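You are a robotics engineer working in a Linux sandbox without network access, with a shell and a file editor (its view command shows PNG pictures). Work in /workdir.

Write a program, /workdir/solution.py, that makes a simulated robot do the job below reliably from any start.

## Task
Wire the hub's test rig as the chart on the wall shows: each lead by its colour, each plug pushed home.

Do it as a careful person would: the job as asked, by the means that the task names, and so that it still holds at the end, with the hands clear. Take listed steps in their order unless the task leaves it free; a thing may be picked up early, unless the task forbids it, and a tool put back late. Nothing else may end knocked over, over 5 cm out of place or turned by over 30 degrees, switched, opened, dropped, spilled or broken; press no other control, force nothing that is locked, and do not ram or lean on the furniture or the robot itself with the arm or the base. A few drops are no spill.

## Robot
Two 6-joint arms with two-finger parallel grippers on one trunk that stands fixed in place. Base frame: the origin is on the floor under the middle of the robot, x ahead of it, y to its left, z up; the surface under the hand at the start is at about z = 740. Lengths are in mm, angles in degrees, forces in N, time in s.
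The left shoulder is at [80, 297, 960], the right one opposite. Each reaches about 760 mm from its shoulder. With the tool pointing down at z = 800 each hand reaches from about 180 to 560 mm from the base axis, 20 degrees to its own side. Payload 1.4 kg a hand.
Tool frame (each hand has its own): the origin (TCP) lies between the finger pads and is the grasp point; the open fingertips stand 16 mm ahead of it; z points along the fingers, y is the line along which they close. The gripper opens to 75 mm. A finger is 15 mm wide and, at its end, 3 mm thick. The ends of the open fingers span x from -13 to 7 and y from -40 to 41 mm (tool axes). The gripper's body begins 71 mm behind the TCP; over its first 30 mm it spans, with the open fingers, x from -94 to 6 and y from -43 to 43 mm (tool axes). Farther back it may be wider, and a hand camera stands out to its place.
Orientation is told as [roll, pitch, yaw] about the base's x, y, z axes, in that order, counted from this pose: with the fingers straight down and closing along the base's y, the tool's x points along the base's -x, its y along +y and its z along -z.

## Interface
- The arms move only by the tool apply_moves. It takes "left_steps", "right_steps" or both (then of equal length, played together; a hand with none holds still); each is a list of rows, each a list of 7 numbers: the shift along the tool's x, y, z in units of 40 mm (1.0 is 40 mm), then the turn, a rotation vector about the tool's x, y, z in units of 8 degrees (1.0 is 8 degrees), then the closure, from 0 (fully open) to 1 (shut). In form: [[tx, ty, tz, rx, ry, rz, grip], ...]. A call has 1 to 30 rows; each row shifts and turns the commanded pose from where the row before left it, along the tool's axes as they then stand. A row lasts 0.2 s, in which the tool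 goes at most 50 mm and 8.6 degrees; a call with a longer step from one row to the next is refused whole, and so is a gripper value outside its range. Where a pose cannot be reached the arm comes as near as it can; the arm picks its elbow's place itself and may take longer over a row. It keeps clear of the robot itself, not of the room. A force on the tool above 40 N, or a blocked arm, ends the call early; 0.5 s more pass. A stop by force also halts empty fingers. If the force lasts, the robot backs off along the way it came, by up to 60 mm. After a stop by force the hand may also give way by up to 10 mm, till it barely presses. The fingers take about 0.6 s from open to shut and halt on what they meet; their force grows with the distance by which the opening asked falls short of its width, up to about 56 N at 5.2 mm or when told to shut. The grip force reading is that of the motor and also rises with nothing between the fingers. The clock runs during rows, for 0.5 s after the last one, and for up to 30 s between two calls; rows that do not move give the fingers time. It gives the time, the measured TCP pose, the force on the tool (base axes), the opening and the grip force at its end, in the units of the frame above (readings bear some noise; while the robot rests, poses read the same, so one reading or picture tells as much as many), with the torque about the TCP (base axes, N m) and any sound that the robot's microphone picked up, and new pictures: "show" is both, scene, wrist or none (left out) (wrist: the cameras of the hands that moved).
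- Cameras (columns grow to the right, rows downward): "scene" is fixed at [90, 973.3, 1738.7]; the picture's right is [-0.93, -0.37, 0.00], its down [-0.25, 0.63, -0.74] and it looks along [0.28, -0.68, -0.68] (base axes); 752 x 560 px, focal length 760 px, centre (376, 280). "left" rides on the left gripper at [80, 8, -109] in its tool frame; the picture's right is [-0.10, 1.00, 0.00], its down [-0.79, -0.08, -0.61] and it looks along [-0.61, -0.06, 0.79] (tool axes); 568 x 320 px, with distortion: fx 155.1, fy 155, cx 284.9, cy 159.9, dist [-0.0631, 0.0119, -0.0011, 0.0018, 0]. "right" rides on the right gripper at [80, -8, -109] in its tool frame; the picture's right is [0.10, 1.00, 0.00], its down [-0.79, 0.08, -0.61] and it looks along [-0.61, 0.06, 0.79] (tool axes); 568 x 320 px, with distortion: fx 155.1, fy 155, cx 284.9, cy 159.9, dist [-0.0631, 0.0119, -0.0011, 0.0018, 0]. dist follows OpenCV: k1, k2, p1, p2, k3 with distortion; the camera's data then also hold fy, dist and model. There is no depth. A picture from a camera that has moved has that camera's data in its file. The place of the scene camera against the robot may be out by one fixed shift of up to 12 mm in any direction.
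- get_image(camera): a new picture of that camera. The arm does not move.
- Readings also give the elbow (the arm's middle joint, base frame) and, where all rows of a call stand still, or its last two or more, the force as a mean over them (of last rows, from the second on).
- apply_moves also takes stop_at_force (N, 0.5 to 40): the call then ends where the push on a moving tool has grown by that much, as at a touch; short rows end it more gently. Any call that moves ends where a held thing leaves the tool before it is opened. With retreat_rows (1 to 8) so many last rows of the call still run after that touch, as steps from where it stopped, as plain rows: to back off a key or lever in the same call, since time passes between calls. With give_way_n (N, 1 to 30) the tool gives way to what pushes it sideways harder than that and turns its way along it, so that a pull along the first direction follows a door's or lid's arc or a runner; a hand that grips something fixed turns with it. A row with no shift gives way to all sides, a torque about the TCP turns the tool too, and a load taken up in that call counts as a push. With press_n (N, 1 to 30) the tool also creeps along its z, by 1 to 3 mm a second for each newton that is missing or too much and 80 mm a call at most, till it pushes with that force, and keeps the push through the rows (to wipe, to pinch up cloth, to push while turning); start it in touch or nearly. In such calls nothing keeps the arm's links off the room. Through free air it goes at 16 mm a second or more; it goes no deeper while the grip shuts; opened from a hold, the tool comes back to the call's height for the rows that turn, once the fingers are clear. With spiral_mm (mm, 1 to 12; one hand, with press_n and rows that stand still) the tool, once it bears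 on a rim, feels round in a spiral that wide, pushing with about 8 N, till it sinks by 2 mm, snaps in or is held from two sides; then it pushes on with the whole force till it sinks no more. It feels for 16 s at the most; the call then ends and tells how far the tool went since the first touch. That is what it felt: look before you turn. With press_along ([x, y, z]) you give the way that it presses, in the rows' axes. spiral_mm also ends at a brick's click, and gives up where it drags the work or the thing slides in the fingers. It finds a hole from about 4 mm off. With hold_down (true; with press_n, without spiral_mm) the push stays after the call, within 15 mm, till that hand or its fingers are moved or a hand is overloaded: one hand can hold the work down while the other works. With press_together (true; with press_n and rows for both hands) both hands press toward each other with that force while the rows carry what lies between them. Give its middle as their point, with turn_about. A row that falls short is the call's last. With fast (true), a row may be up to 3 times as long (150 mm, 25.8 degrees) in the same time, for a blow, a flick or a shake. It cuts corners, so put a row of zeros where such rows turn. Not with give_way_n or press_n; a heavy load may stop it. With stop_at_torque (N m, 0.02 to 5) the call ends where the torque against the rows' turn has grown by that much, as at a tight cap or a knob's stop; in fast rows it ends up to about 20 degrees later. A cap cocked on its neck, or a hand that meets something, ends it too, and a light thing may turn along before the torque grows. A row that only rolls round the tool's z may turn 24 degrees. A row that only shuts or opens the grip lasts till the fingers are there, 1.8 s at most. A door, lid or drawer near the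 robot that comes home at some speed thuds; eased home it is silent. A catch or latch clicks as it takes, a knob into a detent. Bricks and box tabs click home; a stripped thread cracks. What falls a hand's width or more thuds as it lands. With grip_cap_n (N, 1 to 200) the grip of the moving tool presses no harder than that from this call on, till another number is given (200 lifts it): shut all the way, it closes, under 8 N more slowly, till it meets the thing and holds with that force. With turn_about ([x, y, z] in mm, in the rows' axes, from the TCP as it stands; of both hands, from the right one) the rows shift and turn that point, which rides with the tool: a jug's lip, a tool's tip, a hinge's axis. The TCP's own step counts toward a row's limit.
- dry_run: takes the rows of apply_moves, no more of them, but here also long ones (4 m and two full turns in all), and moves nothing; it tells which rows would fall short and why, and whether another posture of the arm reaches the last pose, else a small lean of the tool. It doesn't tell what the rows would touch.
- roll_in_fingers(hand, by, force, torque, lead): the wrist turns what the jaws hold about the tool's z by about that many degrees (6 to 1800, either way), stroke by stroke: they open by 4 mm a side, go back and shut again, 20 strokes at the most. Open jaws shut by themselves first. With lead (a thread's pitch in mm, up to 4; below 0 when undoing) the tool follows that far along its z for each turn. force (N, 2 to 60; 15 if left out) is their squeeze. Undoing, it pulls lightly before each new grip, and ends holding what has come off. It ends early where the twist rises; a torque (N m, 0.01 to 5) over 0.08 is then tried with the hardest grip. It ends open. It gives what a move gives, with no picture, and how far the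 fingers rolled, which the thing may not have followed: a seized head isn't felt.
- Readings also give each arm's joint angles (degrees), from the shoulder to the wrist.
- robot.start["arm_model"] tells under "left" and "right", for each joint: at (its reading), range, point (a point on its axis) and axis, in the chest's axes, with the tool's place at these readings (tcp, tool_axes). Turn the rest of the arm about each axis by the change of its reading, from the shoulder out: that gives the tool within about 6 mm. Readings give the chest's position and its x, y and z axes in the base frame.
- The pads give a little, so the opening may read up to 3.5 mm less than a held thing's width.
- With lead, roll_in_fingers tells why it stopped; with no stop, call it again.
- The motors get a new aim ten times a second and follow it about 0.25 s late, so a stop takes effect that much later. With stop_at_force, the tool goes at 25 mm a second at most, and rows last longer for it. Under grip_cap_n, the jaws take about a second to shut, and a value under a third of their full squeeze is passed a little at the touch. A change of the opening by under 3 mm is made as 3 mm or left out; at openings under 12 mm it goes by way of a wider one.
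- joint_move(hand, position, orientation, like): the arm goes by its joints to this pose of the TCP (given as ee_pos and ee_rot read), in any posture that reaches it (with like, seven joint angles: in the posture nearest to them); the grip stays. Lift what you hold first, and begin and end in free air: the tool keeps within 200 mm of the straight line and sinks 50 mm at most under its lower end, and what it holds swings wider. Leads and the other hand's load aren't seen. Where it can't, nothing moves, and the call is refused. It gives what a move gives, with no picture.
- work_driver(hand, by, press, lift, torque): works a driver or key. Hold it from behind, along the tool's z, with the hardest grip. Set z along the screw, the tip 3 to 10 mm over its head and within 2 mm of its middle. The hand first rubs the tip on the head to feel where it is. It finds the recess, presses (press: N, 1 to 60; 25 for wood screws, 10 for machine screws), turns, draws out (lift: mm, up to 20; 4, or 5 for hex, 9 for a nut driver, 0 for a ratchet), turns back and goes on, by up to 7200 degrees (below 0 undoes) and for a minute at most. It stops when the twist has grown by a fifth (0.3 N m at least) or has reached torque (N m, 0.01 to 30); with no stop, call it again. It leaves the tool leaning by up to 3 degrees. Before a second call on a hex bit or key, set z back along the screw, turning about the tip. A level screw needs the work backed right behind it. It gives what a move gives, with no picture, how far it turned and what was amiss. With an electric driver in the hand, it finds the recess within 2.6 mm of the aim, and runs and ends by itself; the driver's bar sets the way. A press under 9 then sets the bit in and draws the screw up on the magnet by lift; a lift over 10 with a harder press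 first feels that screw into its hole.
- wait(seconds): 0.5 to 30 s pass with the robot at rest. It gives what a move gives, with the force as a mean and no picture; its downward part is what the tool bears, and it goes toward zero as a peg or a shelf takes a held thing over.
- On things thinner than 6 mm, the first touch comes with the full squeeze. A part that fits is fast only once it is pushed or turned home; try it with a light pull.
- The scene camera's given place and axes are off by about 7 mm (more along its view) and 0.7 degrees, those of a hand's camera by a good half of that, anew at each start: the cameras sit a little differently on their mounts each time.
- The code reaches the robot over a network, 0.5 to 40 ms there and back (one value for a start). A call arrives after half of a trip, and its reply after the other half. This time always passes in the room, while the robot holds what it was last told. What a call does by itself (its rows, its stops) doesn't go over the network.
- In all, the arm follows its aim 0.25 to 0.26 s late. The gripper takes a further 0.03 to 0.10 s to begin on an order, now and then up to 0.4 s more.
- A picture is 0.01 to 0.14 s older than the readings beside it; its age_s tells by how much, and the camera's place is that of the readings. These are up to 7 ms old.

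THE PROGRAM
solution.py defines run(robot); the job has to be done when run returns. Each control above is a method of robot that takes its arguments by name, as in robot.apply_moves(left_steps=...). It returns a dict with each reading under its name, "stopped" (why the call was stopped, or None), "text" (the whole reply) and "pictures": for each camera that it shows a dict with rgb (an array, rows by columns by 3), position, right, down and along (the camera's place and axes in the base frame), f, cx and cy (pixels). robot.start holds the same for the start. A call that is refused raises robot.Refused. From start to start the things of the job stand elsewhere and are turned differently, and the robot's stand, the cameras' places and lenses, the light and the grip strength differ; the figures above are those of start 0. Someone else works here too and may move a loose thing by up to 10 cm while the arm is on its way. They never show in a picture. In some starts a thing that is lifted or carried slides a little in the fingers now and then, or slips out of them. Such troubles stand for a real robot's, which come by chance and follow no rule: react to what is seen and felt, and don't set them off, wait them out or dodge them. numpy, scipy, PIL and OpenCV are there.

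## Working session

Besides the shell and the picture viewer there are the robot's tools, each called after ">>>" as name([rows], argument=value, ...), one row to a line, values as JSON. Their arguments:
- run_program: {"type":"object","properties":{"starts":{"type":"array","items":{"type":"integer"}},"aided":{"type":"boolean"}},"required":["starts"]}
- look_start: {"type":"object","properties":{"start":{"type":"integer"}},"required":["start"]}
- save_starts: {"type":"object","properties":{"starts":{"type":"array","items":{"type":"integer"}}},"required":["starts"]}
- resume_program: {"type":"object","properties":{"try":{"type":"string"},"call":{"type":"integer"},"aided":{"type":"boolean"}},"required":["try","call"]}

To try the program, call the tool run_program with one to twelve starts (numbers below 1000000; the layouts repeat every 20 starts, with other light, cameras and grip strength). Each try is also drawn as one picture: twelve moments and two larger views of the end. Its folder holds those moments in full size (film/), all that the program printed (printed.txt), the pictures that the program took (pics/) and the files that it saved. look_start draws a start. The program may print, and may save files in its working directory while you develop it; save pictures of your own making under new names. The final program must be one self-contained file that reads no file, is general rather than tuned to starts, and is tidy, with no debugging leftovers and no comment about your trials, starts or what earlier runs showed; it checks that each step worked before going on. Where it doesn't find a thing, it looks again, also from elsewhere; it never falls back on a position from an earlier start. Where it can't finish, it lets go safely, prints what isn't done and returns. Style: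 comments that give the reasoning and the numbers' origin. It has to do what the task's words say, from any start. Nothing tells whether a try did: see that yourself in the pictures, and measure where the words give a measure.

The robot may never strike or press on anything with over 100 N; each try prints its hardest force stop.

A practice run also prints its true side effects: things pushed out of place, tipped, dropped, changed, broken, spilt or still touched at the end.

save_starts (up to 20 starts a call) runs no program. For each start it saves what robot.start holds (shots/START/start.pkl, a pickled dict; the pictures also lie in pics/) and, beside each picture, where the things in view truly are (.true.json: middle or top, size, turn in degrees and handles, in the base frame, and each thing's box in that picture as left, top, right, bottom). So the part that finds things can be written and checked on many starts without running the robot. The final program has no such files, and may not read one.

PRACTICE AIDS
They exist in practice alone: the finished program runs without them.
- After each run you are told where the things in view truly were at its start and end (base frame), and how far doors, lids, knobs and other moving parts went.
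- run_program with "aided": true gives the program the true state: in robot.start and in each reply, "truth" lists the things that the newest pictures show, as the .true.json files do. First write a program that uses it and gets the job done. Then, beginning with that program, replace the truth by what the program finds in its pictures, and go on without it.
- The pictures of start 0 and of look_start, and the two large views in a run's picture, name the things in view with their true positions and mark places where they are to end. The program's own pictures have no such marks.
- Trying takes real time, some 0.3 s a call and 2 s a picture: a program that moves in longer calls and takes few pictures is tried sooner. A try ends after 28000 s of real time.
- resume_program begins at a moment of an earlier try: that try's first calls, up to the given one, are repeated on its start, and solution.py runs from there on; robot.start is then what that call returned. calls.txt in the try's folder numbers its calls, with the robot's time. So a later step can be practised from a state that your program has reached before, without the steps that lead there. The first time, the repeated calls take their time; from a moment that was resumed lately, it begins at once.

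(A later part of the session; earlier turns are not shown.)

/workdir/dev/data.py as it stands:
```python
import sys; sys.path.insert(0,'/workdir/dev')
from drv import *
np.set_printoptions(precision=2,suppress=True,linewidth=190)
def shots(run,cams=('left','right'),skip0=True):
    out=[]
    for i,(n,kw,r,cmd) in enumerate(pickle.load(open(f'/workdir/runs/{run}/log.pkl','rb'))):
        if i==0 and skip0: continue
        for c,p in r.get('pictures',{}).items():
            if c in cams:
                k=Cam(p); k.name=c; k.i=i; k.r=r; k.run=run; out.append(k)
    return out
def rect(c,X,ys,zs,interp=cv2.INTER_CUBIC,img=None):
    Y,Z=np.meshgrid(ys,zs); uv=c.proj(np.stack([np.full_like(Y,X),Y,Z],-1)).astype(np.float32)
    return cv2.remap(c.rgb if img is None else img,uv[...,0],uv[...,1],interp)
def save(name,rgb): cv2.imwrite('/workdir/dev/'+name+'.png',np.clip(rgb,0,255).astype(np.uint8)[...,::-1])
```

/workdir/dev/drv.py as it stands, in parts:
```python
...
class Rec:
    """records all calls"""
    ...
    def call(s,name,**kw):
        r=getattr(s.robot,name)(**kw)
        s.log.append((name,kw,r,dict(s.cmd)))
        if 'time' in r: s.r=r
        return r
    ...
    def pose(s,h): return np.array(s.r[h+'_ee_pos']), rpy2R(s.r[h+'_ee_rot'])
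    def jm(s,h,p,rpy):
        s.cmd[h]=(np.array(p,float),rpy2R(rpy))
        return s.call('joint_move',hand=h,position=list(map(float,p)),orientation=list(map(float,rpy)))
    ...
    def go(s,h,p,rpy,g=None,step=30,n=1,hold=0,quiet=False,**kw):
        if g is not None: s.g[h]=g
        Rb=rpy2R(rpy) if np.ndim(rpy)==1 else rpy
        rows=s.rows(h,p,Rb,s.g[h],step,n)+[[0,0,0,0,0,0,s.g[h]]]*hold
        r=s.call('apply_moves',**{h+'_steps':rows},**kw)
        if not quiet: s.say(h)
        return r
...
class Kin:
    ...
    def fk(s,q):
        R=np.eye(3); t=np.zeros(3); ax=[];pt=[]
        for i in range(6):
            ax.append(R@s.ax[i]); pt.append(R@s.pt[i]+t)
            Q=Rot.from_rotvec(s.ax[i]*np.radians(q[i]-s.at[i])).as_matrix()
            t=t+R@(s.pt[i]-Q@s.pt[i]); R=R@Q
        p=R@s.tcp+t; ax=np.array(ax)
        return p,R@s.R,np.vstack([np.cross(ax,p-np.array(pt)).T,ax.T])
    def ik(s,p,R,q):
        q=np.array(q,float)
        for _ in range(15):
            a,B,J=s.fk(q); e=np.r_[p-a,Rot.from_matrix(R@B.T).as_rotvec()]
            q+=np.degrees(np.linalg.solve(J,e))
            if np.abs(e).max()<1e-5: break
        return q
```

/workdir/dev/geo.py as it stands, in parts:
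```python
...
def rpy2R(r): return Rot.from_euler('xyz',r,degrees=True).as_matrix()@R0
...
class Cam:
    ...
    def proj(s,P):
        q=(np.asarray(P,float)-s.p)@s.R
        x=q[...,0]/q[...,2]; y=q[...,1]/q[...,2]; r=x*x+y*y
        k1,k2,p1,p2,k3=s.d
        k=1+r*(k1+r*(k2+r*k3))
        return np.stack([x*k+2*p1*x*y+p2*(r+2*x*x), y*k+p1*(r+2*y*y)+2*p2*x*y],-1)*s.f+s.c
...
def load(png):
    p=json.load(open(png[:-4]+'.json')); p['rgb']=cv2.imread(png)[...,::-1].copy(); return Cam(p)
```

View /workdir/dev/a.png

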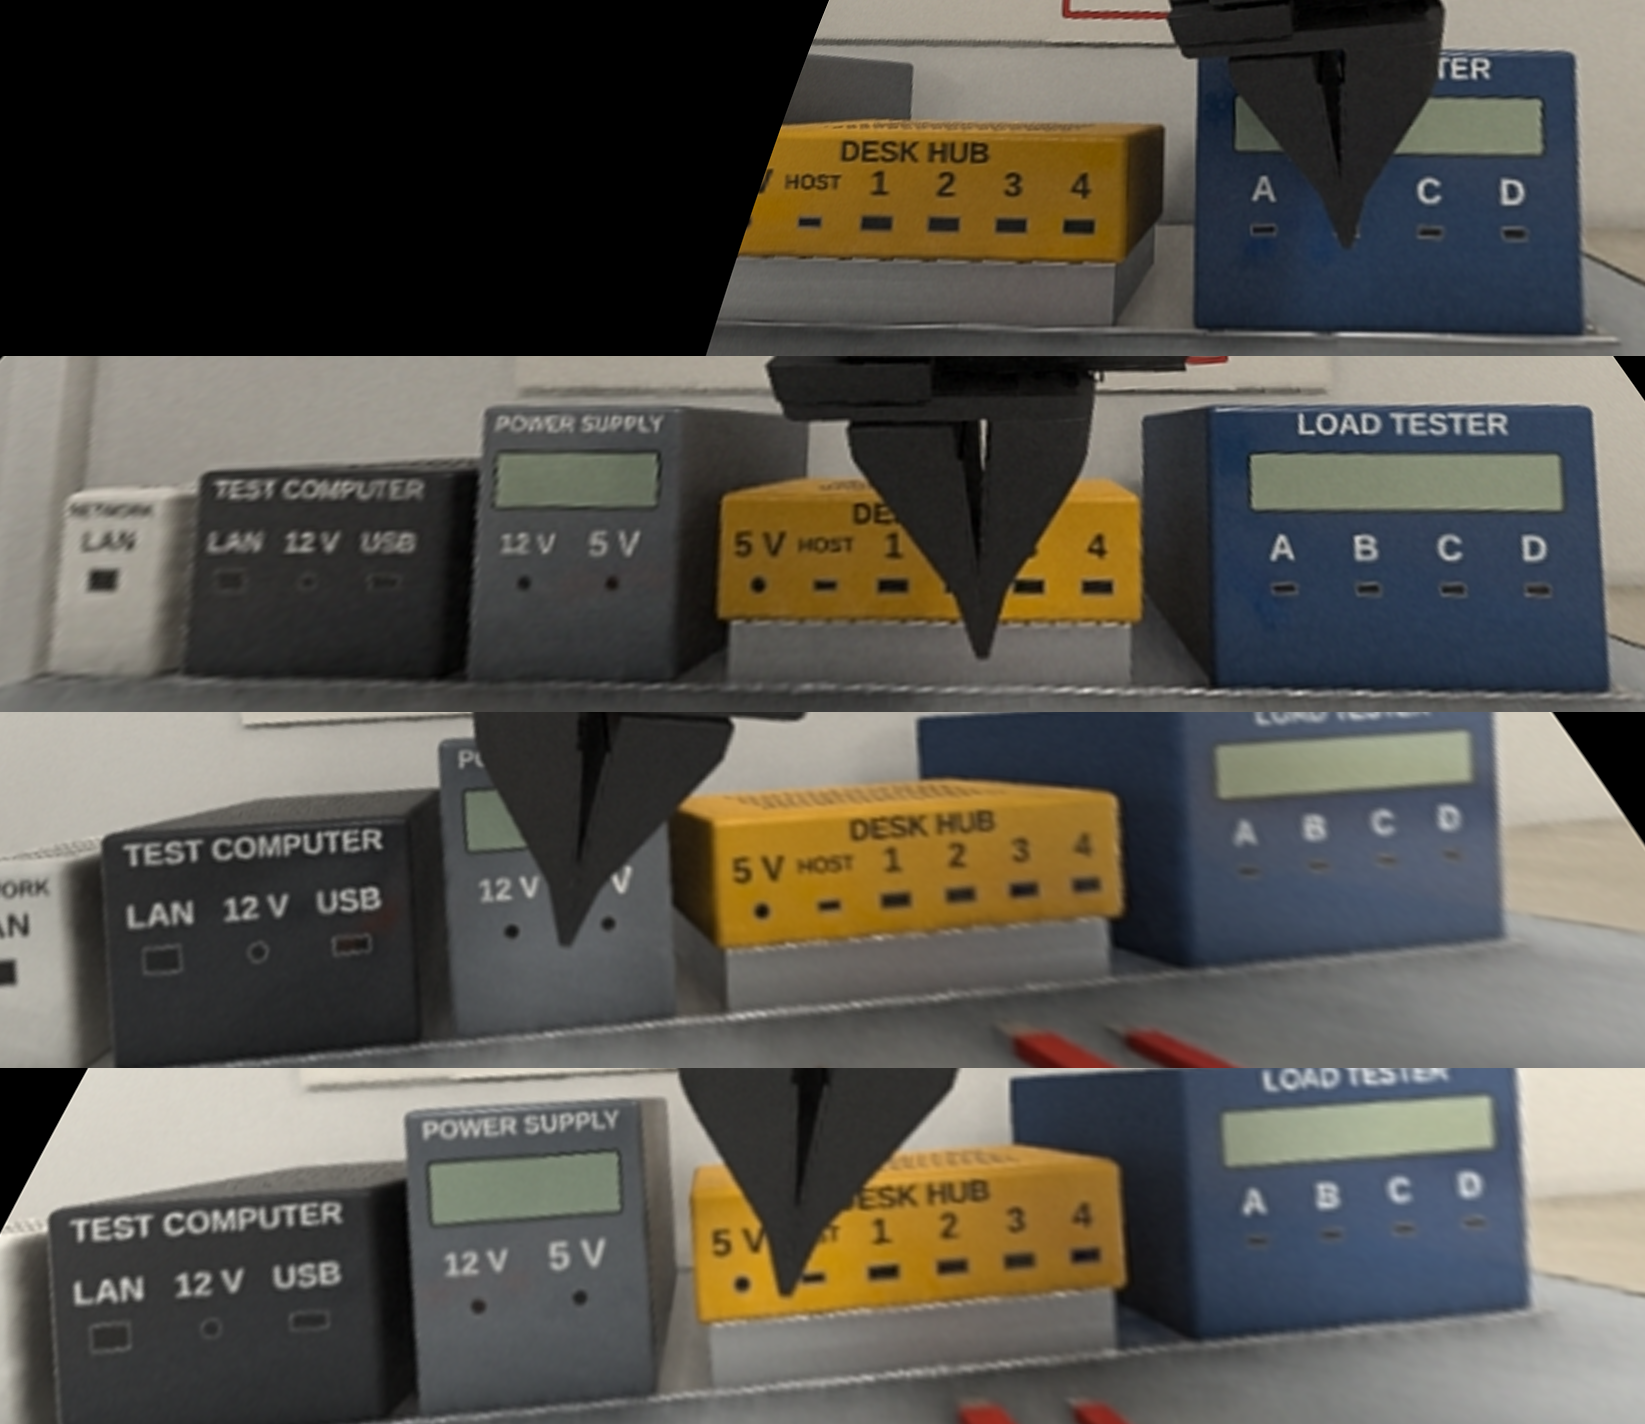

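```bash
cd /workdir; cat > dev/ba.py <<'E'
from data import *
from scipy.optimize import least_squares
import copy
S=shots('004_start57')+shots('004_start17')+shots('004_start37')[:42]
S=[c for c in S if c.p[2]<900]
# gripper mask
GM={}
for h in ('left','right'):
    a=np.array([c.rgb.mean(2) for c in S if c.name==h]); m=(np.percentile(a,85,axis=0)<85).astype(np.uint8)
    GM[h]=cv2.dilate(m,np.ones((9,9)))
RES=.4; ys=np.arange(320,-420,-RES); zs=np.arange(880,730,-RES)
def y_(u): return 320-.45*u
def z_(v): return 880-.45*(v-356)
P=[]  # patches: y,z,hw,hh,box
for u,b in ((103,0),(230,1),(307,1),(384,1),(524,2),(611,2),(758,3),(826,3),(892,3),(960,3),(1029,3),(1097,3),(1284,4),(1368,4),(1453,4),(1538,4)):
    v=580+10*(u-103)/1435
    P.append((y_(u),z_(v-18),14,17,b))
for u,v,hw,hh,b in ((112,510,17,5,0),(250,490,16,7,1),(320,490,16,7,1),(390,490,16,7,1),(535,435,18,12,2),(625,435,18,12,2),(520,500,14,9,2),(635,500,14,9,2),(890,514,18,8,3),(970,514,18,8,3),(1335,435,19,11,4),(1405,435,19,11,4),(1475,435,19,11,4),(1262,482,11,18,4),(1552,482,11,18,4)):
    P.append((y_(u),z_(v),hw,hh,b))
P=np.array(P)
def gray(c): 
    return c.rgb.astype(np.float32)@np.float32([.4,.45,.15])
def rectv(c,X=545):
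    Y,Z=np.meshgrid(ys,zs); Q=np.stack([np.full_like(Y,X),Y,Z],-1); uv=c.proj(Q).astype(np.float32)
    q=(Q-c.p)@c.R; ok=(np.hypot(q[...,0],q[...,1])<2.6*q[...,2])
    g=cv2.remap(c.rgb.astype(np.float32),uv[...,0],uv[...,1],cv2.INTER_CUBIC)
    m=cv2.remap(1-GM[c.name],uv[...,0],uv[...,1],cv2.INTER_NEAREST)*ok
    sc=np.hypot(*np.moveaxis(np.gradient(uv,axis=1),-1,0))*np.hypot(*np.moveaxis(np.gradient(uv,axis=0),-1,0))/RES**2
    return g,m,sc
def match(g,m,T,win):
    out=[]; g=g@np.float32([.4,.45,.15]); T=T@np.float32([.4,.45,.15])
    for k,(y,z,hw,hh,b) in enumerate(P):
        u,v=int(round((320-y)/RES)),int(round((880-z)/RES)); a,bb,w=int(hw/RES),int(hh/RES),int(win/RES)
        u0,v0=max(u-a-w,0),max(v-bb-w,0)
        r=cv2.matchTemplate(g[v0:v+bb+w+1,u0:u+a+w+1],T[v-bb:v+bb+1,u-a:u+a+1],cv2.TM_CCOEFF_NORMED)
        j,i=np.unravel_index(r.argmax(),r.shape)
        if not(0<j<r.shape[0]-1 and 0<i<r.shape[1]-1) or r[j,i]<.7: continue
        if m[v0+j:v0+j+2*bb,u0+i:u0+i+2*a].min()==0: continue
        di=.5*(r[j,i-1]-r[j,i+1])/(r[j,i-1]-2*r[j,i]+r[j,i+1]); dj=.5*(r[j-1,i]-r[j+1,i])/(r[j-1,i]-2*r[j,i]+r[j+1,i])
        out.append((k,y-(u0+i+di+a-u)*RES,z-(v0+j+dj+bb-v)*RES,r[j,i]))
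    return np.array(out).reshape(-1,4)
def moved(c,x):
    d=copy.copy(c); d.p=c.p+x[:3]; d.R=Rot.from_rotvec(x[3:]).as_matrix()@c.R; return d
def fit(c,L,uv,prior=.02):
    f=lambda x:np.r_[(moved(c,x).proj(L)-uv).ravel(),x[:3]*prior,x[3:]*prior*100]
    r=least_squares(f,np.zeros(6),loss='cauchy',f_scale=1.,x_scale=[1,1,1,.01,.01,.01])
    d=moved(c,r.x); return d,np.hypot(*(d.proj(L)-uv).T)
if __name__=='__main__':
    for c in S: c.p0,c.R0=c.p.copy(),c.R.copy()
    T=rectv(S[14])[0]; L=np.c_[np.full(len(P),545.),P[:,:2]]
    for it in range(4):
        obs=[]
        for n,c in enumerate(S):
            if it<2 and n and S[n-1].name==c.name and S[n-1].run==c.run and S[n-1].ok:
                b=S[n-1]; c.R=c.R0@b.R0.T@b.R; c.p=c.p0+b.p-b.p0
            c.ok=False
            for win in ((22,8,3) if it<2 else (3,)):
                g,m,sc=rectv(c); M=match(g,m,T,win)
                if len(M)<6: break
                k=M[:,0].astype(int); uv=c.proj(np.c_[np.full(len(M),545.),M[:,1:3]])
                d,e=fit(c,L[k],uv,.1 if win>10 else .01); c.p,c.R=d.p,d.R
            else:
                good=e<1.5
                c.ok=good.sum()>=7
                if c.ok: obs.append((c,k[good],uv[good]))
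            if not c.ok: c.p,c.R=c.p0.copy(),c.R0.copy()
        # alternate: in-plane landmark refinement by a homography + poses (planar BA through reduced GN)
        for rep in range(4):
            H=np.zeros((3*len(L),)*2); bvec=np.zeros(3*len(L)); err=[]
            for c,k,uv in obs:
                d,e=fit(c,L[k],uv,.001); c.p,c.R=d.p,d.R; err+=list(e)
                r0=(c.proj(L[k])-uv).ravel(); w=np.repeat(1/np.sqrt(1+(e/.3)**2),2)
                Jc=np.array([((moved(c,np.eye(6)[j]*1e-4).proj(L[k])-uv).ravel()-r0)/1e-4 for j in range(6)]).T*w[:,None]
                Jl=np.zeros((len(r0),3*len(L)))
                for j in range(3):
                    dd=(c.proj(L[k]+np.eye(3)[j]*1e-3)-c.proj(L[k]))/1e-3
                    for a,kk in enumerate(k): Jl[2*a:2*a+2,3*kk+j]=dd[a]
                Jl*=w[:,None]; N=np.eye(len(r0))-Jc@np.linalg.pinv(Jc)
                H+=Jl.T@N@Jl; bvec+=Jl.T@N@(r0*w)
            L-=np.linalg.solve(H+1e-3*np.eye(len(H)),bvec).reshape(-1,3)
        # gauge: plane -> x=545, ports row level, hub pitch 30
        c0=L.mean(0); n=np.linalg.svd(L-c0)[2][2]; n*=np.sign(n[0]); ey=L[1]-L[15]; ey-=n*(ey@n); ey/=np.linalg.norm(ey); G=np.array([n,ey,np.cross(n,ey)])
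        tr=lambda p:(p-c0)@G.T+[545,*P[:,:2].mean(0)]
        L=tr(L)
        for c,_,_ in obs: c.p=tr(c.p); c.R=G@c.R
        print(it,len(obs),len(S),'med err',np.median(err),'depth',L[:,0]-545,flush=True)
        acc=0;W=0
        for c,_,_ in obs:
            g,m,sc=rectv(c); w=(m*sc**3)[...,None]; acc=acc+g*w; W=W+w
        T=(acc/(W+1e-9)).astype(np.float32); save('tex',T)
        P[:,:2]=L[:,1:]; P[:,0]=320-np.round((320-P[:,0])/RES)*RES; P[:,1]=880-np.round((880-P[:,1])/RES)*RES; L[:,1:]=P[:,:2]
    pickle.dump((T,[(c.run,c.i,c.name,c.p,c.R,c.p0,c.R0) for c,_,_ in obs]),open('/workdir/dev/ba.pkl','wb'))
E
cd dev; time python3 ba.py
```

```text
0 182 189 med err 0.0557255475386394 depth [-0.34  0.16  0.15  0.14  0.14  0.14 -0.03 -0.08 -0.18 -0.02 -0.02 -0.23  0.07  0.1   0.06  0.1  -0.21 -0.1   0.12 -0.02  0.1   0.06  0.07  0.05 -0.   -0.01  0.02  0.04  0.01 -0.16 -0.15]
1 189 189 med err 0.03802780765603744 depth [-0.09 -0.    0.04 -0.    0.1   0.09  0.01 -0.03 -0.12 -0.09 -0.07 -0.08  0.06  0.05  0.02  0.05 -0.03 -0.05  0.04 -0.    0.02 -0.01  0.04  0.05  0.1   0.04  0.    0.01 -0.03 -0.11  0.  ]
2 189 189 med err 0.0377604406415027 depth [-0.08 -0.01  0.04 -0.01  0.1   0.09  0.02 -0.03 -0.12 -0.1  -0.07 -0.08  0.05  0.05  0.02  0.04 -0.02 -0.04  0.05 -0.    0.01 -0.02  0.04  0.05  0.1   0.04  0.    0.01 -0.04 -0.11  0.02]
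3 189 189 med err 0.03775702791657322 depth [-0.08 -0.01  0.04 -0.01  0.1   0.09  0.02 -0.03 -0.12 -0.1  -0.07 -0.08  0.05  0.05  0.02  0.04 -0.02 -0.04  0.05 -0.    0.01 -0.02  0.04  0.05  0.1   0.04  0.    0.01 -0.03 -0.1   0.02]/workdir/dev/ba.py:89: RuntimeWarning: overflow encountered in power
  g,m,sc=rectv(c); w=(m*sc**3)[...,None]; acc=acc+g*w; W=W+w
/workdir/dev/ba.py:89: RuntimeWarning: invalid value encountered in multiply
  g,m,sc=rectv(c); w=(m*sc**3)[...,None]; acc=acc+g*w; W=W+w
/workdir/dev/data.py:15: RuntimeWarning: invalid value encountered in cast
  def save(name,rgb): cv2.imwrite('/workdir/dev/'+name+'.png',np.clip(rgb,0,255).astype(np.uint8)[...,::-1])

real	4m31.640s
user	4m10.509s
sys	0m26.886s
```

View /workdir/dev/tex.png

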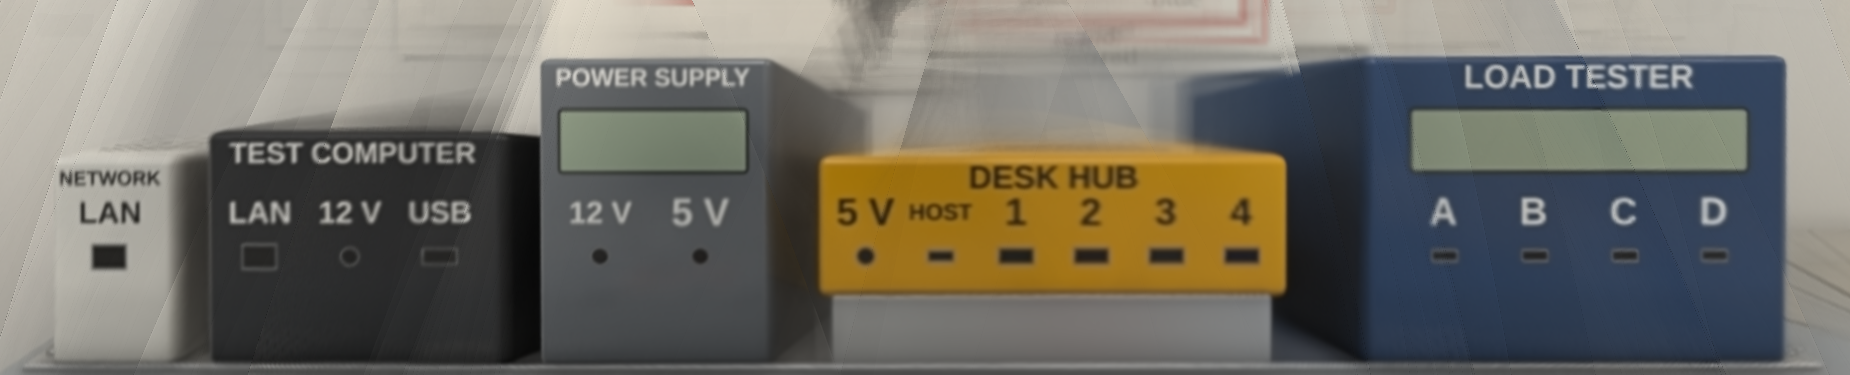

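```bash
cd /workdir/dev; cat > meas.py <<'E'
from data import *
from scipy.optimize import least_squares
from scipy.special import erf
T,obs=pickle.load(open('ba.pkl','rb')); T=np.nan_to_num(T); g=T@np.float32([.4,.45,.15])
out=[]
for u in [109,259,349,439,600,700,865,940,1016,1091,1166,1241,1445,1535,1624,1714]:
    best=None
    def cost(x):
        a=cv2.getRectSubPix(g,(51,35),(float(x[0]),float(x[1]))); return (a-a[::-1,::-1]).ravel()
    r=least_squares(cost,[u,256.],diff_step=1e-4); out.append(r.x*.4)
out=np.array(out); print((out-out[0]).T, out[0])
nom=np.array([0,60,96,132,196,236,302,332,362,392,422,452.]); print(np.polyfit(nom,out[:12,0]-out[0,0],1).round(4).tolist())
save('a',cv2.resize(np.vstack([T[190:300,50:760],T[190:300,810:1520]]),None,fx=2.4,fy=2.4,interpolation=cv2.INTER_CUBIC))
# kinematic error model
for run in ('004_start17','004_start57','004_start37'):
  L=pickle.load(open(f'../runs/{run}/log.pkl','rb'))
  for h in ('right','left'):
    O=[o for o in obs if o[0]==run and o[2]==h]
    if len(O)<20: continue
    D=np.array([np.r_[o[3]-o[5],Rot.from_matrix(o[4]@o[6].T).as_rotvec(degrees=True)] for o in O])
    print(run,h,'big moves mean',D[:22].mean(0),'sd',D[:22].std(0),'small sd',D[22:].std(0))
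    K=Kin(L[0][2],h)
    def res(x):
        out=[]
        for o in O:
            r=L[o[1]][2]; q=K.ik(np.array(r[h+'_ee_pos']),rpy2R(r[h+'_ee_rot']),np.array(r[h+'_joint angles'])[K.ix]); p,R,J=K.fk(q)
            dx=J@np.radians(x[:6]); w=Rot.from_rotvec(dx[3:]).as_matrix()
            pc=p+dx[:3]+w@(o[5]-p)+R@x[6:9]; Rc=w@R@Rot.from_rotvec(np.radians(x[9:12])).as_matrix()@R.T@o[6]
            W=Rot.from_rotvec(np.radians(x[15:18])).as_matrix()
            out.append(np.r_[W@(pc-[545,0,785])+[545,0,785]+x[12:15]-o[3],3*Rot.from_matrix(W@Rc@o[4].T).as_rotvec(degrees=True)])
        return np.r_[np.ravel(out),x*.05]
    r=least_squares(res,np.zeros(18)); e=r.fun[:-18].reshape(-1,6)/[1,1,1,3,3,3]
    print('   fit',r.x,'\n   resid',e.std(0))
E
python3 meas.py
```

```text
[[  0.    60.07  96.2  132.24 196.35 236.45 302.64 332.69 362.81 392.9  422.95 453.1  534.28 570.32 606.32 642.2 ]
 [  0.    -0.06  -0.11  -0.15  -0.19  -0.25  -0.32  -0.34  -0.35  -0.37  -0.43  -0.43  -0.5   -0.55  -0.52  -0.63]] [ 43.48 102.58]
[1.0024, -0.0647]
004_start17 right big moves mean [ -3.86 -11.25  -7.69  -0.69  -2.44   1.32] sd [0.55 1.65 0.92 0.49 0.31 0.16] small sd [0.52 0.65 0.51 0.04 0.19 0.13]
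   fit [-0.73  0.76  0.39 -3.06 -0.1   1.62  2.82 -4.05 -2.46  0.11  0.54 -3.22 -8.57 -6.16  1.57 -0.24 -1.21  0.83] 
   resid [0.51 0.7  0.62 0.05 0.16 0.13]
004_start17 left big moves mean [ 1.66 -5.59 -9.1   2.66 -0.12 -2.86] sd [4.15 2.48 1.53 0.29 0.63 0.82] small sd [0.44 0.43 0.37 0.08 0.21 0.2 ]
   fit [  0.35   0.5    1.15  -1.02   0.04  -3.67   0.51   0.64  -0.78  -0.11  -0.12   0.35   7.92 -11.89  -0.77  -0.09  -0.56   0.56] 
   resid [2.89 1.67 0.95 0.16 0.33 0.62]
004_start57 right big moves mean [  1.41  -9.27 -10.25  -0.51  -2.98   0.77] sd [0.55 1.58 1.04 0.52 0.22 0.12] small sd [0.51 0.49 0.23 0.04 0.03 0.09]
   fit [ -0.71   0.57   0.09  -2.58   0.1   -0.34  -2.74   3.48   0.79   0.09  -0.06  -0.66 -10.87  -7.1   -4.22  -0.3   -1.09   0.87] 
   resid [0.57 0.67 0.3  0.05 0.09 0.16]
004_start57 left big moves mean [ 15.85  -4.56 -12.68   3.09  -0.39  -3.34] sd [0.99 1.73 1.4  0.27 0.47 0.23] small sd [0.92 0.75 0.75 0.07 0.11 0.21]
   fit [ 1.    0.99  0.62 -1.02  0.12 -5.58 -5.96 -1.   10.35 -0.37  0.2  -1.04 10.86 -7.06  2.81 -0.17 -0.79  0.99] 
   resid [0.68 0.69 0.41 0.06 0.07 0.15]
004_start37 right big moves mean [  5.08 -11.72 -12.87  -0.77  -3.07   0.82] sd [0.55 1.75 1.62 0.49 0.25 0.11] small sd [0.69 0.77 0.31 0.04 0.03 0.11]
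   fit [-0.62  0.93  0.38 -3.13  0.22 -2.26 -1.14  2.71  6.99  0.32 -0.11  1.15 -8.75 -4.99  2.6  -0.26 -1.21  0.87] 
   resid [0.62 0.69 0.3  0.05 0.09 0.12]
```

View /workdir/dev/a.png

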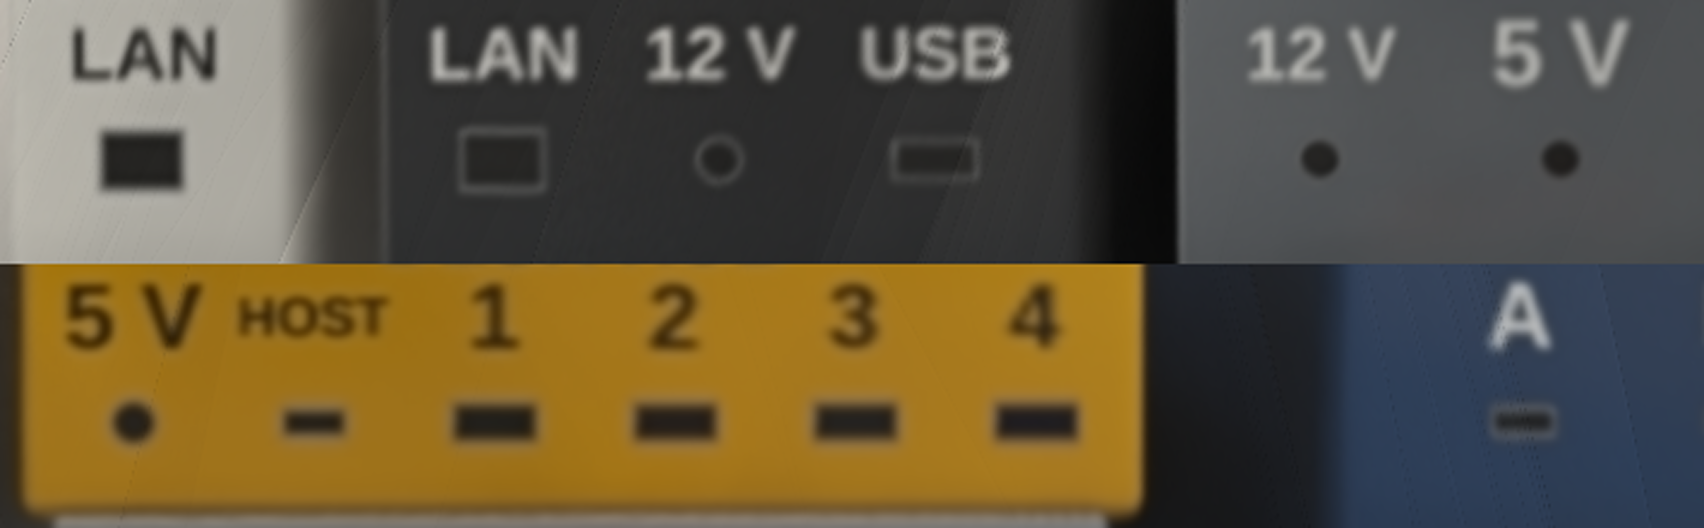

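```bash
cd /workdir/dev; cat > fitw.py <<'E'
from data import *
from scipy.optimize import least_squares, minimize
from PIL import Image, ImageDraw, ImageFont
T,obs=pickle.load(open('ba.pkl','rb')); T=np.nan_to_num(T)
# resample into rig coords at 0.25 mm
k=1.0022; s=np.arange(-30,680,.25); z=np.arange(90,-50,-.25)
Sg,Zg=np.meshgrid(s,z); U=(43.48-.05+Sg*k)/.4; V=(102.58-.02-Zg*k-Sg*.00095)/.4
T2=cv2.remap(T,U.astype(np.float32),V.astype(np.float32),cv2.INTER_CUBIC); pickle.dump(T2,open('tex2.pkl','wb')); g=T2@np.float32([.4,.45,.15])
font=ImageFont.load_default(100); print(font.getname())
def glyph(t,st=3):
    im=Image.new('L',(1100,160)); ImageDraw.Draw(im).text((20,10),t,255,font,stroke_width=st); return np.asarray(im.crop(im.getbbox()),np.float32)/255
def draw(G,x,S,Z,bl=.55):
    h,w=G.shape; Gs=cv2.GaussianBlur(np.pad(G,20),(0,0),2)
    a=cv2.remap(Gs,(((S-x[0])/x[2]+.5)*w-.5+20).astype(np.float32),(((x[1]-Z)/x[3]+.5)*h-.5+20).astype(np.float32),cv2.INTER_LINEAR)
    return cv2.GaussianBlur(a,(0,0),bl/.25)
W=[('NETWORK',110,178,102,15),('LAN',110,212,62,22),('TEST COMPUTER',353,153,246,23),('LAN',260,212,62,22),('12 V',350,212,63,22),('USB',440,212,63,22),('POWER SUPPLY',653,77,194,20),('12 V',600,212,63,22),('5 V',700,212,57,28),('DESK HUB',1054,177,168,24),('5 V',865,212,57,28),('HOST',940,212,62,16),('1',1016,212,19,27),('2',1091,212,20,27),('3',1166,212,20,27),('4',1241,212,21,27),('LOAD TESTER',1579,76,228,24),('A',1443,212,26,27),('B',1533,212,24,27),('C',1623,212,26,27),('D',1713,212,25,27)]
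for t,u,v,w,h in W:
    x=np.array([(u*.4-43.48)/k,(102.58-v*.4)/k,w*.4,h*.4]); m=np.ix_(np.abs(z-x[1])<x[3]/2+1.5,np.abs(s-x[0])<x[2]/2+2)
    res=[]
    for st in (2,3,4):
        G=glyph(t,st); f=lambda x:-abs(np.corrcoef(draw(G,x,Sg[m],Zg[m]).ravel(),g[m].ravel())[0,1])
        r=minimize(f,x,method='Nelder-Mead',options=dict(initial_simplex=x+np.r_[np.zeros((1,4)),np.eye(4)*.7],xatol=.01,fatol=1e-5)); res.append(r)
    print(t,res[1].x,[round(-r.fun,3) for r in res])
# edges
def edges(prof,ax):
    d=np.abs(np.gradient(cv2.GaussianBlur(prof[None],(0,0),2)[0])); return [round(float(ax[i]),1) for i in range(2,len(d)-2) if d[i]==d[max(0,i-6):i+7].max() and d[i]>.9]
for zz in (45,28,-8,-30): print('z',zz,edges(g[np.abs(z-zz)<1].mean(0),s))
for ss in (-15,78,216,317,587): print('s',ss,edges(g[:,np.abs(s-ss)<1].mean(1),z))
for ss in (0,60,96,132,196,302,332,362,533): print('port',ss,edges(g[np.abs(z)<.5].mean(0)[np.abs(s-ss)<12],s[np.abs(s-ss)<12]-ss),edges(g[:,np.abs(s-ss)<.5].mean(1)[np.abs(z)<9],z[np.abs(z)<9]),T2[np.abs(z).argmin(),np.abs(s-ss).argmin()],T2[np.abs(z+10).argmin(),np.abs(s-ss).argmin()])
print(T2[np.abs(z-45).argmin(),np.abs(s-587).argmin()])
E
python3 fitw.py
```

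```text
('Aileron', 'Regular')
NETWORK [ 0.23 31.46 39.6   5.68] [np.float64(0.943), np.float64(0.942), np.float64(0.939)]
LAN [ 0.58 17.61 23.83  8.62] [np.float64(0.971), np.float64(0.965), np.float64(0.955)]
TEST COMPUTER [96.87 41.47 97.4   8.35] [np.float64(0.914), np.float64(0.918), np.float64(0.917)]
LAN [60.37 17.63 23.86  8.67] [np.float64(0.974), np.float64(0.975), np.float64(0.973)]
12 V [96.34 17.84 25.13  8.73] [np.float64(0.941), np.float64(0.943), np.float64(0.941)]
USB [131.98  17.78  24.31   8.83] [np.float64(0.973), np.float64(0.974), np.float64(0.97)]
POWER SUPPLY [217.45  71.51  78.03   7.13] [np.float64(0.867), np.float64(0.868), np.float64(0.866)]
12 V [196.28  17.69  25.07   8.72] [np.float64(0.937), np.float64(0.936), np.float64(0.931)]
5 V [236.11  17.61  23.31  11.04] [np.float64(0.971), np.float64(0.966), np.float64(0.955)]
DESK HUB [376.93  31.52  67.03   9.3 ] [np.float64(0.892), np.float64(0.904), np.float64(0.913)]
5 V [302.    17.64  23.38  10.85] [np.float64(0.958), np.float64(0.952), np.float64(0.939)]
HOST [332.1   17.64  25.15   6.46] [np.float64(0.966), np.float64(0.969), np.float64(0.968)]
1 [360.79  17.6    5.33  10.92] [np.float64(0.84), np.float64(0.872), np.float64(0.87)]
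2 [391.49  17.71   7.85  10.88] [np.float64(0.97), np.float64(0.971), np.float64(0.967)]
3 [421.54  17.67   7.72  10.89] [np.float64(0.967), np.float64(0.97), np.float64(0.968)]
4 [451.59  17.53   9.09  11.14] [np.float64(0.98), np.float64(0.979), np.float64(0.973)]
LOAD TESTER [586.41  71.49  90.3    9.46] [np.float64(0.942), np.float64(0.939), np.float64(0.93)]
A [532.5   17.42  10.85  11.24] [np.float64(0.969), np.float64(0.968), np.float64(0.965)]
B [568.62  17.67   9.62  10.94] [np.float64(0.992), np.float64(0.991), np.float64(0.984)]
C [604.49  17.71  10.03  10.98] [np.float64(0.976), np.float64(0.975), np.float64(0.969)]
D [640.58  17.66   9.58  10.76] [np.float64(0.987), np.float64(0.994), np.float64(0.997)]
z 45 [-17.8, 2.5, 25.0, 40.2, 48.2, 51.0, 56.2, 61.8, 64.0, 69.0, 71.0, 77.2, 82.2, 87.8, 90.5, 96.2, 98.8, 101.0, 104.2, 106.5, 114.0, 115.8, 117.8, 120.8, 124.0, 131.2, 137.0, 139.0, 145.2, 159.0, 172.0, 180.2, 254.0, 301.5, 304.8, 316.5, 425.8, 433.0, 440.2, 504.2, 520.0, 541.5, 604.0, 618.0, 653.5, 669.2]
z 28 [-23.5, -19.8, -16.5, -13.5, -9.2, -6.0, -3.2, 2.0, 4.5, 7.8, 12.8, 16.8, 18.5, 20.5, 24.2, 41.0, 156.0, 158.8, 160.8, 172.0, 262.0, 283.5, 343.8, 350.8, 353.2, 362.2, 368.5, 370.5, 372.8, 375.5, 378.2, 383.2, 385.8, 389.0, 391.2, 393.5, 400.0, 402.2, 409.8, 469.8, 503.5, 669.2]
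z -8 [-21.5, 25.0, 28.2, 41.2, 132.8, 156.0, 160.8, 172.2, 262.5, 283.5, 469.8, 503.0, 668.2, 677.5]
z -30 [-21.5, 17.2, 24.8, 41.5, 60.8, 156.2, 160.8, 172.2, 263.0, 281.8, 285.2, 288.8, 463.8, 500.5, 503.0, 668.5]
s -15 [52.0, 34.0, 28.8, -41.2, -44.5, -47.2]
s 78 [56.0, 50.5, 44.0, -42.8, -47.2]
s 216 [79.0, 57.8, 34.2, -43.0, -47.2]
s 317 [83.2, 75.8, 66.5, 63.8, 45.5, 42.8, 39.8, 36.8, -13.5, -15.8, -40.2, -45.0, -47.5]
s 587 [88.0, 79.8, 76.0, 74.2, 67.0, 58.0, 34.0, -43.0, -47.8]
port 0 [-6.8, 6.8] [4.8, -4.8] [37.77 36.88 34.8 ] [173.87 171.74 163.1 ]
port 60 [-6.0, 6.0] [3.8, -4.0, -6.0] [39.88 39.21 37.27] [46.66 47.4  47.74]
port 96 [-2.8, 2.8] [2.5, -2.5] [35.54 35.04 34.01] [43.45 44.16 44.81]
port 132 [-6.0, 6.0] [4.2, 2.0, -2.2, -4.2] [37.21 36.73 35.19] [49.27 49.43 49.79]
port 196 [-3.0, 3.0] [3.0, -3.0] [37.13 36.12 34.69] [79.62 82.79 85.17]
port 302 [-3.2, 3.2] [3.2, -3.2] [38.15 34.76 29.91] [158.11 113.61  26.39]
port 332 [-4.8, 4.8] [1.8, -1.8] [39.41 33.56 24.51] [157.38 113.54  27.13]
port 362 [-6.5, 6.8] [2.8, -2.8] [33.7  32.07 28.01] [153.88 110.19  23.11]
port 533 [-4.2, 4.5] [1.2, -1.2] [35.71 37.02 38.61] [46.5  63.18 88.13]
[129.53 138.78 119.05]
```

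```bash
cd /workdir; cat > solution.py <<'E'
import sys; sys.path.insert(0,'/workdir/dev')
from drv import *
np.set_printoptions(precision=2,suppress=True,linewidth=190)
def run(robot):
    d=Rec(robot); rng=np.random.default_rng(1); h='right'; K=Kin(robot.start,h); out=open('out.txt','w')
    def P(*a): print(*a,file=out)
    def qm(): return K.ik(*d.pose(h),np.array(d.r[h+'_joint angles'])[K.ix])
    def goq(qs,hold=0):
        rows=[]
        for q in qs:
            p,R,_=K.fk(q); rows+=d.rows(h,p,R,1.)
        return d.call('apply_moves',right_steps=rows+[[0,0,0,0,0,0,1]]*hold)
    try:
        d.jm(h,[400,-200,900],[0,-30,0]); d.go(h,[480,-200,810],[0,-35,0],g=1)
        q0=K.ik(*d.cmd[h],qm())
        for j in range(6):
            e=np.eye(6)[j]; seq=np.r_[np.arange(0,2.01,.2),np.arange(1.8,-2.01,-.2),np.arange(-1.8,.01,.2)]
            M=[];F=[]
            for s in seq:
                r=goq([q0+e*s]); M.append(qm()-q0)
            P('joint',j,np.array(M)[:,j]); P('   others range',np.ptp(M,axis=0))
        for mode in ('plain','d1','d2','d3'):
            E=[]
            for i in range(12):
                p=np.array([480,-200,810])+rng.normal(0,3,3); R=rpy2R([0,-35,0]); q=K.ik(p,R,q0)
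                A=np.array([.6,1.6,-1.6,1.2,.9,.9])
                if mode=='plain': goq([q])
                if mode=='d1': goq([q+A*(-1)**k*(1-k/12) for k in range(13)])
                if mode=='d2': goq([q+A*(-1)**(k//2)*(1-(k//2)/10) for k in range(21)])
                if mode=='d3': goq([q+1.5*A*(-1)**k*(1-k/28) for k in range(29)])
                E.append(np.r_[d.pose(h)[0]-p,qm()-q])
            P(mode,np.mean(E,0),np.std(E,0))
        for i in range(4):
            d.call('wait',seconds=5); P('wait',d.pose(h)[0])
    finally: d.save()
E
```

```text
(no output)
```

>>> run_program(starts=[17], aided=true)

```text
start 17: the program ran to its end; ended at 381 s after 300 calls; force stops 0; side effects: none; picture: runs/005_start17/film.png
truly, at the start (base frame, mm): black test lead middle [291.0, 236.0, 742.0]; black round plug middle [385.0, 255.0, 745.0], turned -91.0 degrees; black round plug middle [384.0, 215.0, 745.0], turned -91.0 degrees; orange test lead middle [332.0, 163.0, 742.0]; orange network plug middle [435.0, 179.0, 746.0], turned -88.0 degrees; orange network plug middle [418.0, 131.0, 746.0], turned -92.0 degrees; grey test lead middle [327.0, 98.0, 742.0]; grey wide plug middle [437.0, 94.0, 744.0], turned -101.0 degrees; grey narrow plug middle [428.0, 55.0, 743.0], turned -106.0 degrees; white test lead middle [398.0, 28.0, 742.0]; white round plug middle [490.0, -3.0, 745.0], turned -122.0 degrees; white round plug middle [469.0, -37.0, 745.0], turned -121.0 degrees; green test lead middle [313.0, -117.0, 742.0]; green wide plug middle [419.0, -87.0, 744.0], turned -84.0 degrees; green narrow plug middle [422.0, -127.0, 743.0], turned -84.0 degrees; red test lead middle [405.0, -155.0, 742.0]
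truly, at the end (base frame, mm): black test lead middle [291.0, 236.0, 742.0]; black round plug middle [385.0, 255.0, 745.0], turned -91.0 degrees; black round plug middle [384.0, 215.0, 745.0], turned -91.0 degrees; orange test lead middle [332.0, 163.0, 742.0]; orange network plug middle [435.0, 179.0, 746.0], turned -88.0 degrees; orange network plug middle [418.0, 131.0, 746.0], turned -92.0 degrees; grey test lead middle [327.0, 98.0, 742.0]; grey wide plug middle [437.0, 94.0, 744.0], turned -101.0 degrees; grey narrow plug middle [428.0, 55.0, 743.0], turned -106.0 degrees; white test lead middle [398.0, 28.0, 742.0]; white round plug middle [490.0, -3.0, 745.0], turned -122.0 degrees; white round plug middle [469.0, -37.0, 745.0], turned -121.0 degrees; green test lead middle [313.0, -117.0, 742.0]; green wide plug middle [419.0, -87.0, 744.0], turned -84.0 degrees; green narrow plug middle [422.0, -127.0, 743.0], turned -84.0 degrees; red test lead middle [405.0, -155.0, 742.0]
2  r [ 480. -200.  810.] [  0. -35.   0.] -> [476.2, -199.5, 811.1] [-0.1, -34.4, 0.0] F [-3.6, 0.5, 2.2] o 0.0 None
```

```bash
cd /workdir; cat $(ls -d runs/*/ | tail -1)/out.txt
```

```text
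joint 0 [ 0.22  0.28  0.42  0.51  0.57  0.73  1.03  1.2   1.33  1.59  1.89  1.79  1.72  1.56  1.43  1.08  0.98  0.68  0.59  0.29  0.18  0.05 -0.18 -0.35 -0.52 -0.76 -0.96 -0.95 -1.36 -1.57 -1.61
 -1.59 -1.54 -1.39 -1.37 -1.26 -1.15 -0.84 -0.48 -0.32 -0.08]
   others range [3.5  0.22 0.25 0.56 0.3  0.46]
joint 1 [-0.38 -0.26 -0.24 -0.25  0.04  0.36  0.53  0.73  0.83  1.04  1.35  1.34  1.32  1.33  1.26  1.27  1.29  1.32  1.31  1.31  1.04  1.04  0.81  0.55  0.45  0.04 -0.03 -0.36 -0.34 -0.65 -0.97
 -0.88 -0.91 -0.92 -0.87 -0.87 -0.86 -0.93 -0.88 -0.85 -0.85]
   others range [0.23 2.31 0.23 0.42 0.22 0.12]
joint 2 [ 0.11  0.12  0.16  0.27  0.44  0.5   0.88  0.94  1.38  1.46  1.68  1.69  1.57  1.62  1.55  1.47  0.97  0.56  0.48  0.42  0.31  0.28  0.01  0.   -0.57 -0.84 -1.05 -1.08 -1.12 -1.24 -1.55
 -1.51 -1.49 -1.48 -1.35 -1.16 -1.01 -0.63 -0.58 -0.43 -0.37]
   others range [0.26 0.54 3.23 0.93 0.25 0.15]
joint 3 [-0.05  0.31  0.25  0.24  0.52  0.41  0.7   0.72  0.92  1.16  1.16  1.23  1.23  1.25  1.23  1.21  0.71  0.69  0.72  0.38  0.46  0.42 -0.31 -0.46 -0.36 -0.53 -0.52 -1.28 -1.12 -1.09 -1.11
 -1.12 -1.25 -1.28 -0.93 -1.09 -1.12 -1.13 -1.04 -0.17 -0.16]
   others range [0.3  0.2  0.56 2.53 0.15 0.16]
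joint 4 [-0.02 -0.06  0.07  0.38  0.35  0.29  0.88  0.93  1.45  1.44  1.48  1.44  1.45  1.43  1.5   1.46  1.33  0.83  0.81  0.8   0.3   0.2   0.2  -0.23 -0.23 -0.73 -0.71 -1.37 -1.23 -1.22 -1.76
 -1.77 -1.76 -1.76 -1.27 -1.25 -0.93 -0.96 -0.63 -0.52 -0.24]
   others range [0.3  0.16 0.22 0.53 3.27 0.23]
joint 5 [-0.08 -0.08  0.26  0.17  0.28  0.28  0.99  1.03  1.01  1.45  1.47  1.54  1.41  1.47  1.47  1.    1.03  1.03  0.76  0.65  0.65  0.49  0.23 -0.03 -0.16 -0.36 -0.48 -0.86 -1.05 -1.1  -1.53
 -1.6  -1.49 -1.57 -1.31 -1.36 -1.21 -1.   -0.87 -0.7  -0.49]
   others range [0.27 0.18 0.21 0.48 0.36 3.14]
plain [-0.1   0.1   0.05  0.05 -0.03  0.06 -0.06  0.03 -0.16] [1.98 1.45 1.87 0.25 0.4  0.47 0.39 0.19 0.29]
d1 [-0.91 -0.2  -1.96  0.02  0.23  0.09 -0.08  0.05  0.07] [0.62 0.65 0.97 0.11 0.15 0.19 0.21 0.12 0.14]
d2 [-0.77  0.07 -1.5   0.05  0.2  -0.    0.06  0.05  0.03] [0.92 0.74 0.8  0.11 0.15 0.22 0.23 0.17 0.09]
d3 [-0.47  0.14 -0.66  0.01  0.13 -0.16  0.29 -0.07 -0.06] [0.71 0.52 0.69 0.06 0.15 0.12 0.16 0.07 0.05]
wait [ 484.3 -200.   809.7]
wait [ 484.3 -200.   809.7]
wait [ 484.3 -200.   809.7]
wait [ 484.2 -200.   809.7]
```

```bash
cd /workdir/dev; python3 -c "
from data import *
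for i in range(0,20,4):
    s=pickle.load(open(f'../shots/{i}/start.pkl','rb'))
    for h in ('left','right'):
        c=Cam(s['pictures'][h]); R=rpy2R(s[h+'_ee_rot']); print(i,h,R.T@(c.p-s[h+'_ee_pos']),(R.T@c.R).T.round(3).ravel().tolist())
ims=[]
for h in ('left','right'):
    row=[]
    for i in (1,2,3):
        s=pickle.load(open(f'../shots/{i}/start.pkl','rb')); c=Cam(s['pictures'][h]); R=rpy2R(s[h+'_ee_rot']); p=np.array(s[h+'_ee_pos'])
        im=cv2.resize(255*(c.rgb[130:320,160:410]/255.)**.6,None,fx=2.5,fy=2.5,interpolation=cv2.INTER_CUBIC)
        for x in (7,-13):
          for y in (-37.5,37.5):
            u=(c.proj(p+R@[x,y,16])-[160,130]+.5)*2.5-.5; cv2.circle(im,(int(u[0]),int(u[1])),2,(255,0,0),-1)
        row.append(im[::-1,::-1])
    ims.append(np.hstack(row))
save('a',np.vstack(ims))
"
```

```text
0 left [  80.62    6.68 -109.8 ] [-0.098, 0.995, -0.0, -0.786, -0.077, -0.613, -0.61, -0.06, 0.79]
0 right [  79.36   -8.35 -109.67] [0.098, 0.995, -0.0, -0.787, 0.077, -0.612, -0.609, 0.06, 0.791]
4 left [  78.32    7.91 -109.53] [-0.098, 0.995, -0.0, -0.786, -0.078, -0.614, -0.611, -0.06, 0.79]
4 right [  80.28   -6.93 -109.45] [0.098, 0.995, 0.0, -0.786, 0.077, -0.613, -0.61, 0.06, 0.79]
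8 left [  78.34    8.92 -109.84] [-0.098, 0.995, -0.001, -0.787, -0.078, -0.612, -0.609, -0.059, 0.791]
8 right [  80.92   -6.99 -109.42] [0.097, 0.995, 0.0, -0.787, 0.077, -0.612, -0.609, 0.059, 0.791]
12 left [  80.71    9.41 -109.84] [-0.098, 0.995, 0.001, -0.788, -0.077, -0.61, -0.607, -0.06, 0.792]
12 right [  80.91   -8.4  -109.86] [0.099, 0.995, 0.001, -0.788, 0.079, -0.61, -0.607, 0.059, 0.792]
16 left [  79.26    6.42 -109.76] [-0.095, 0.995, -0.001, -0.787, -0.076, -0.612, -0.609, -0.058, 0.791]
16 right [  79.41   -6.82 -109.65] [0.099, 0.995, -0.0, -0.786, 0.078, -0.613, -0.61, 0.061, 0.79]
```

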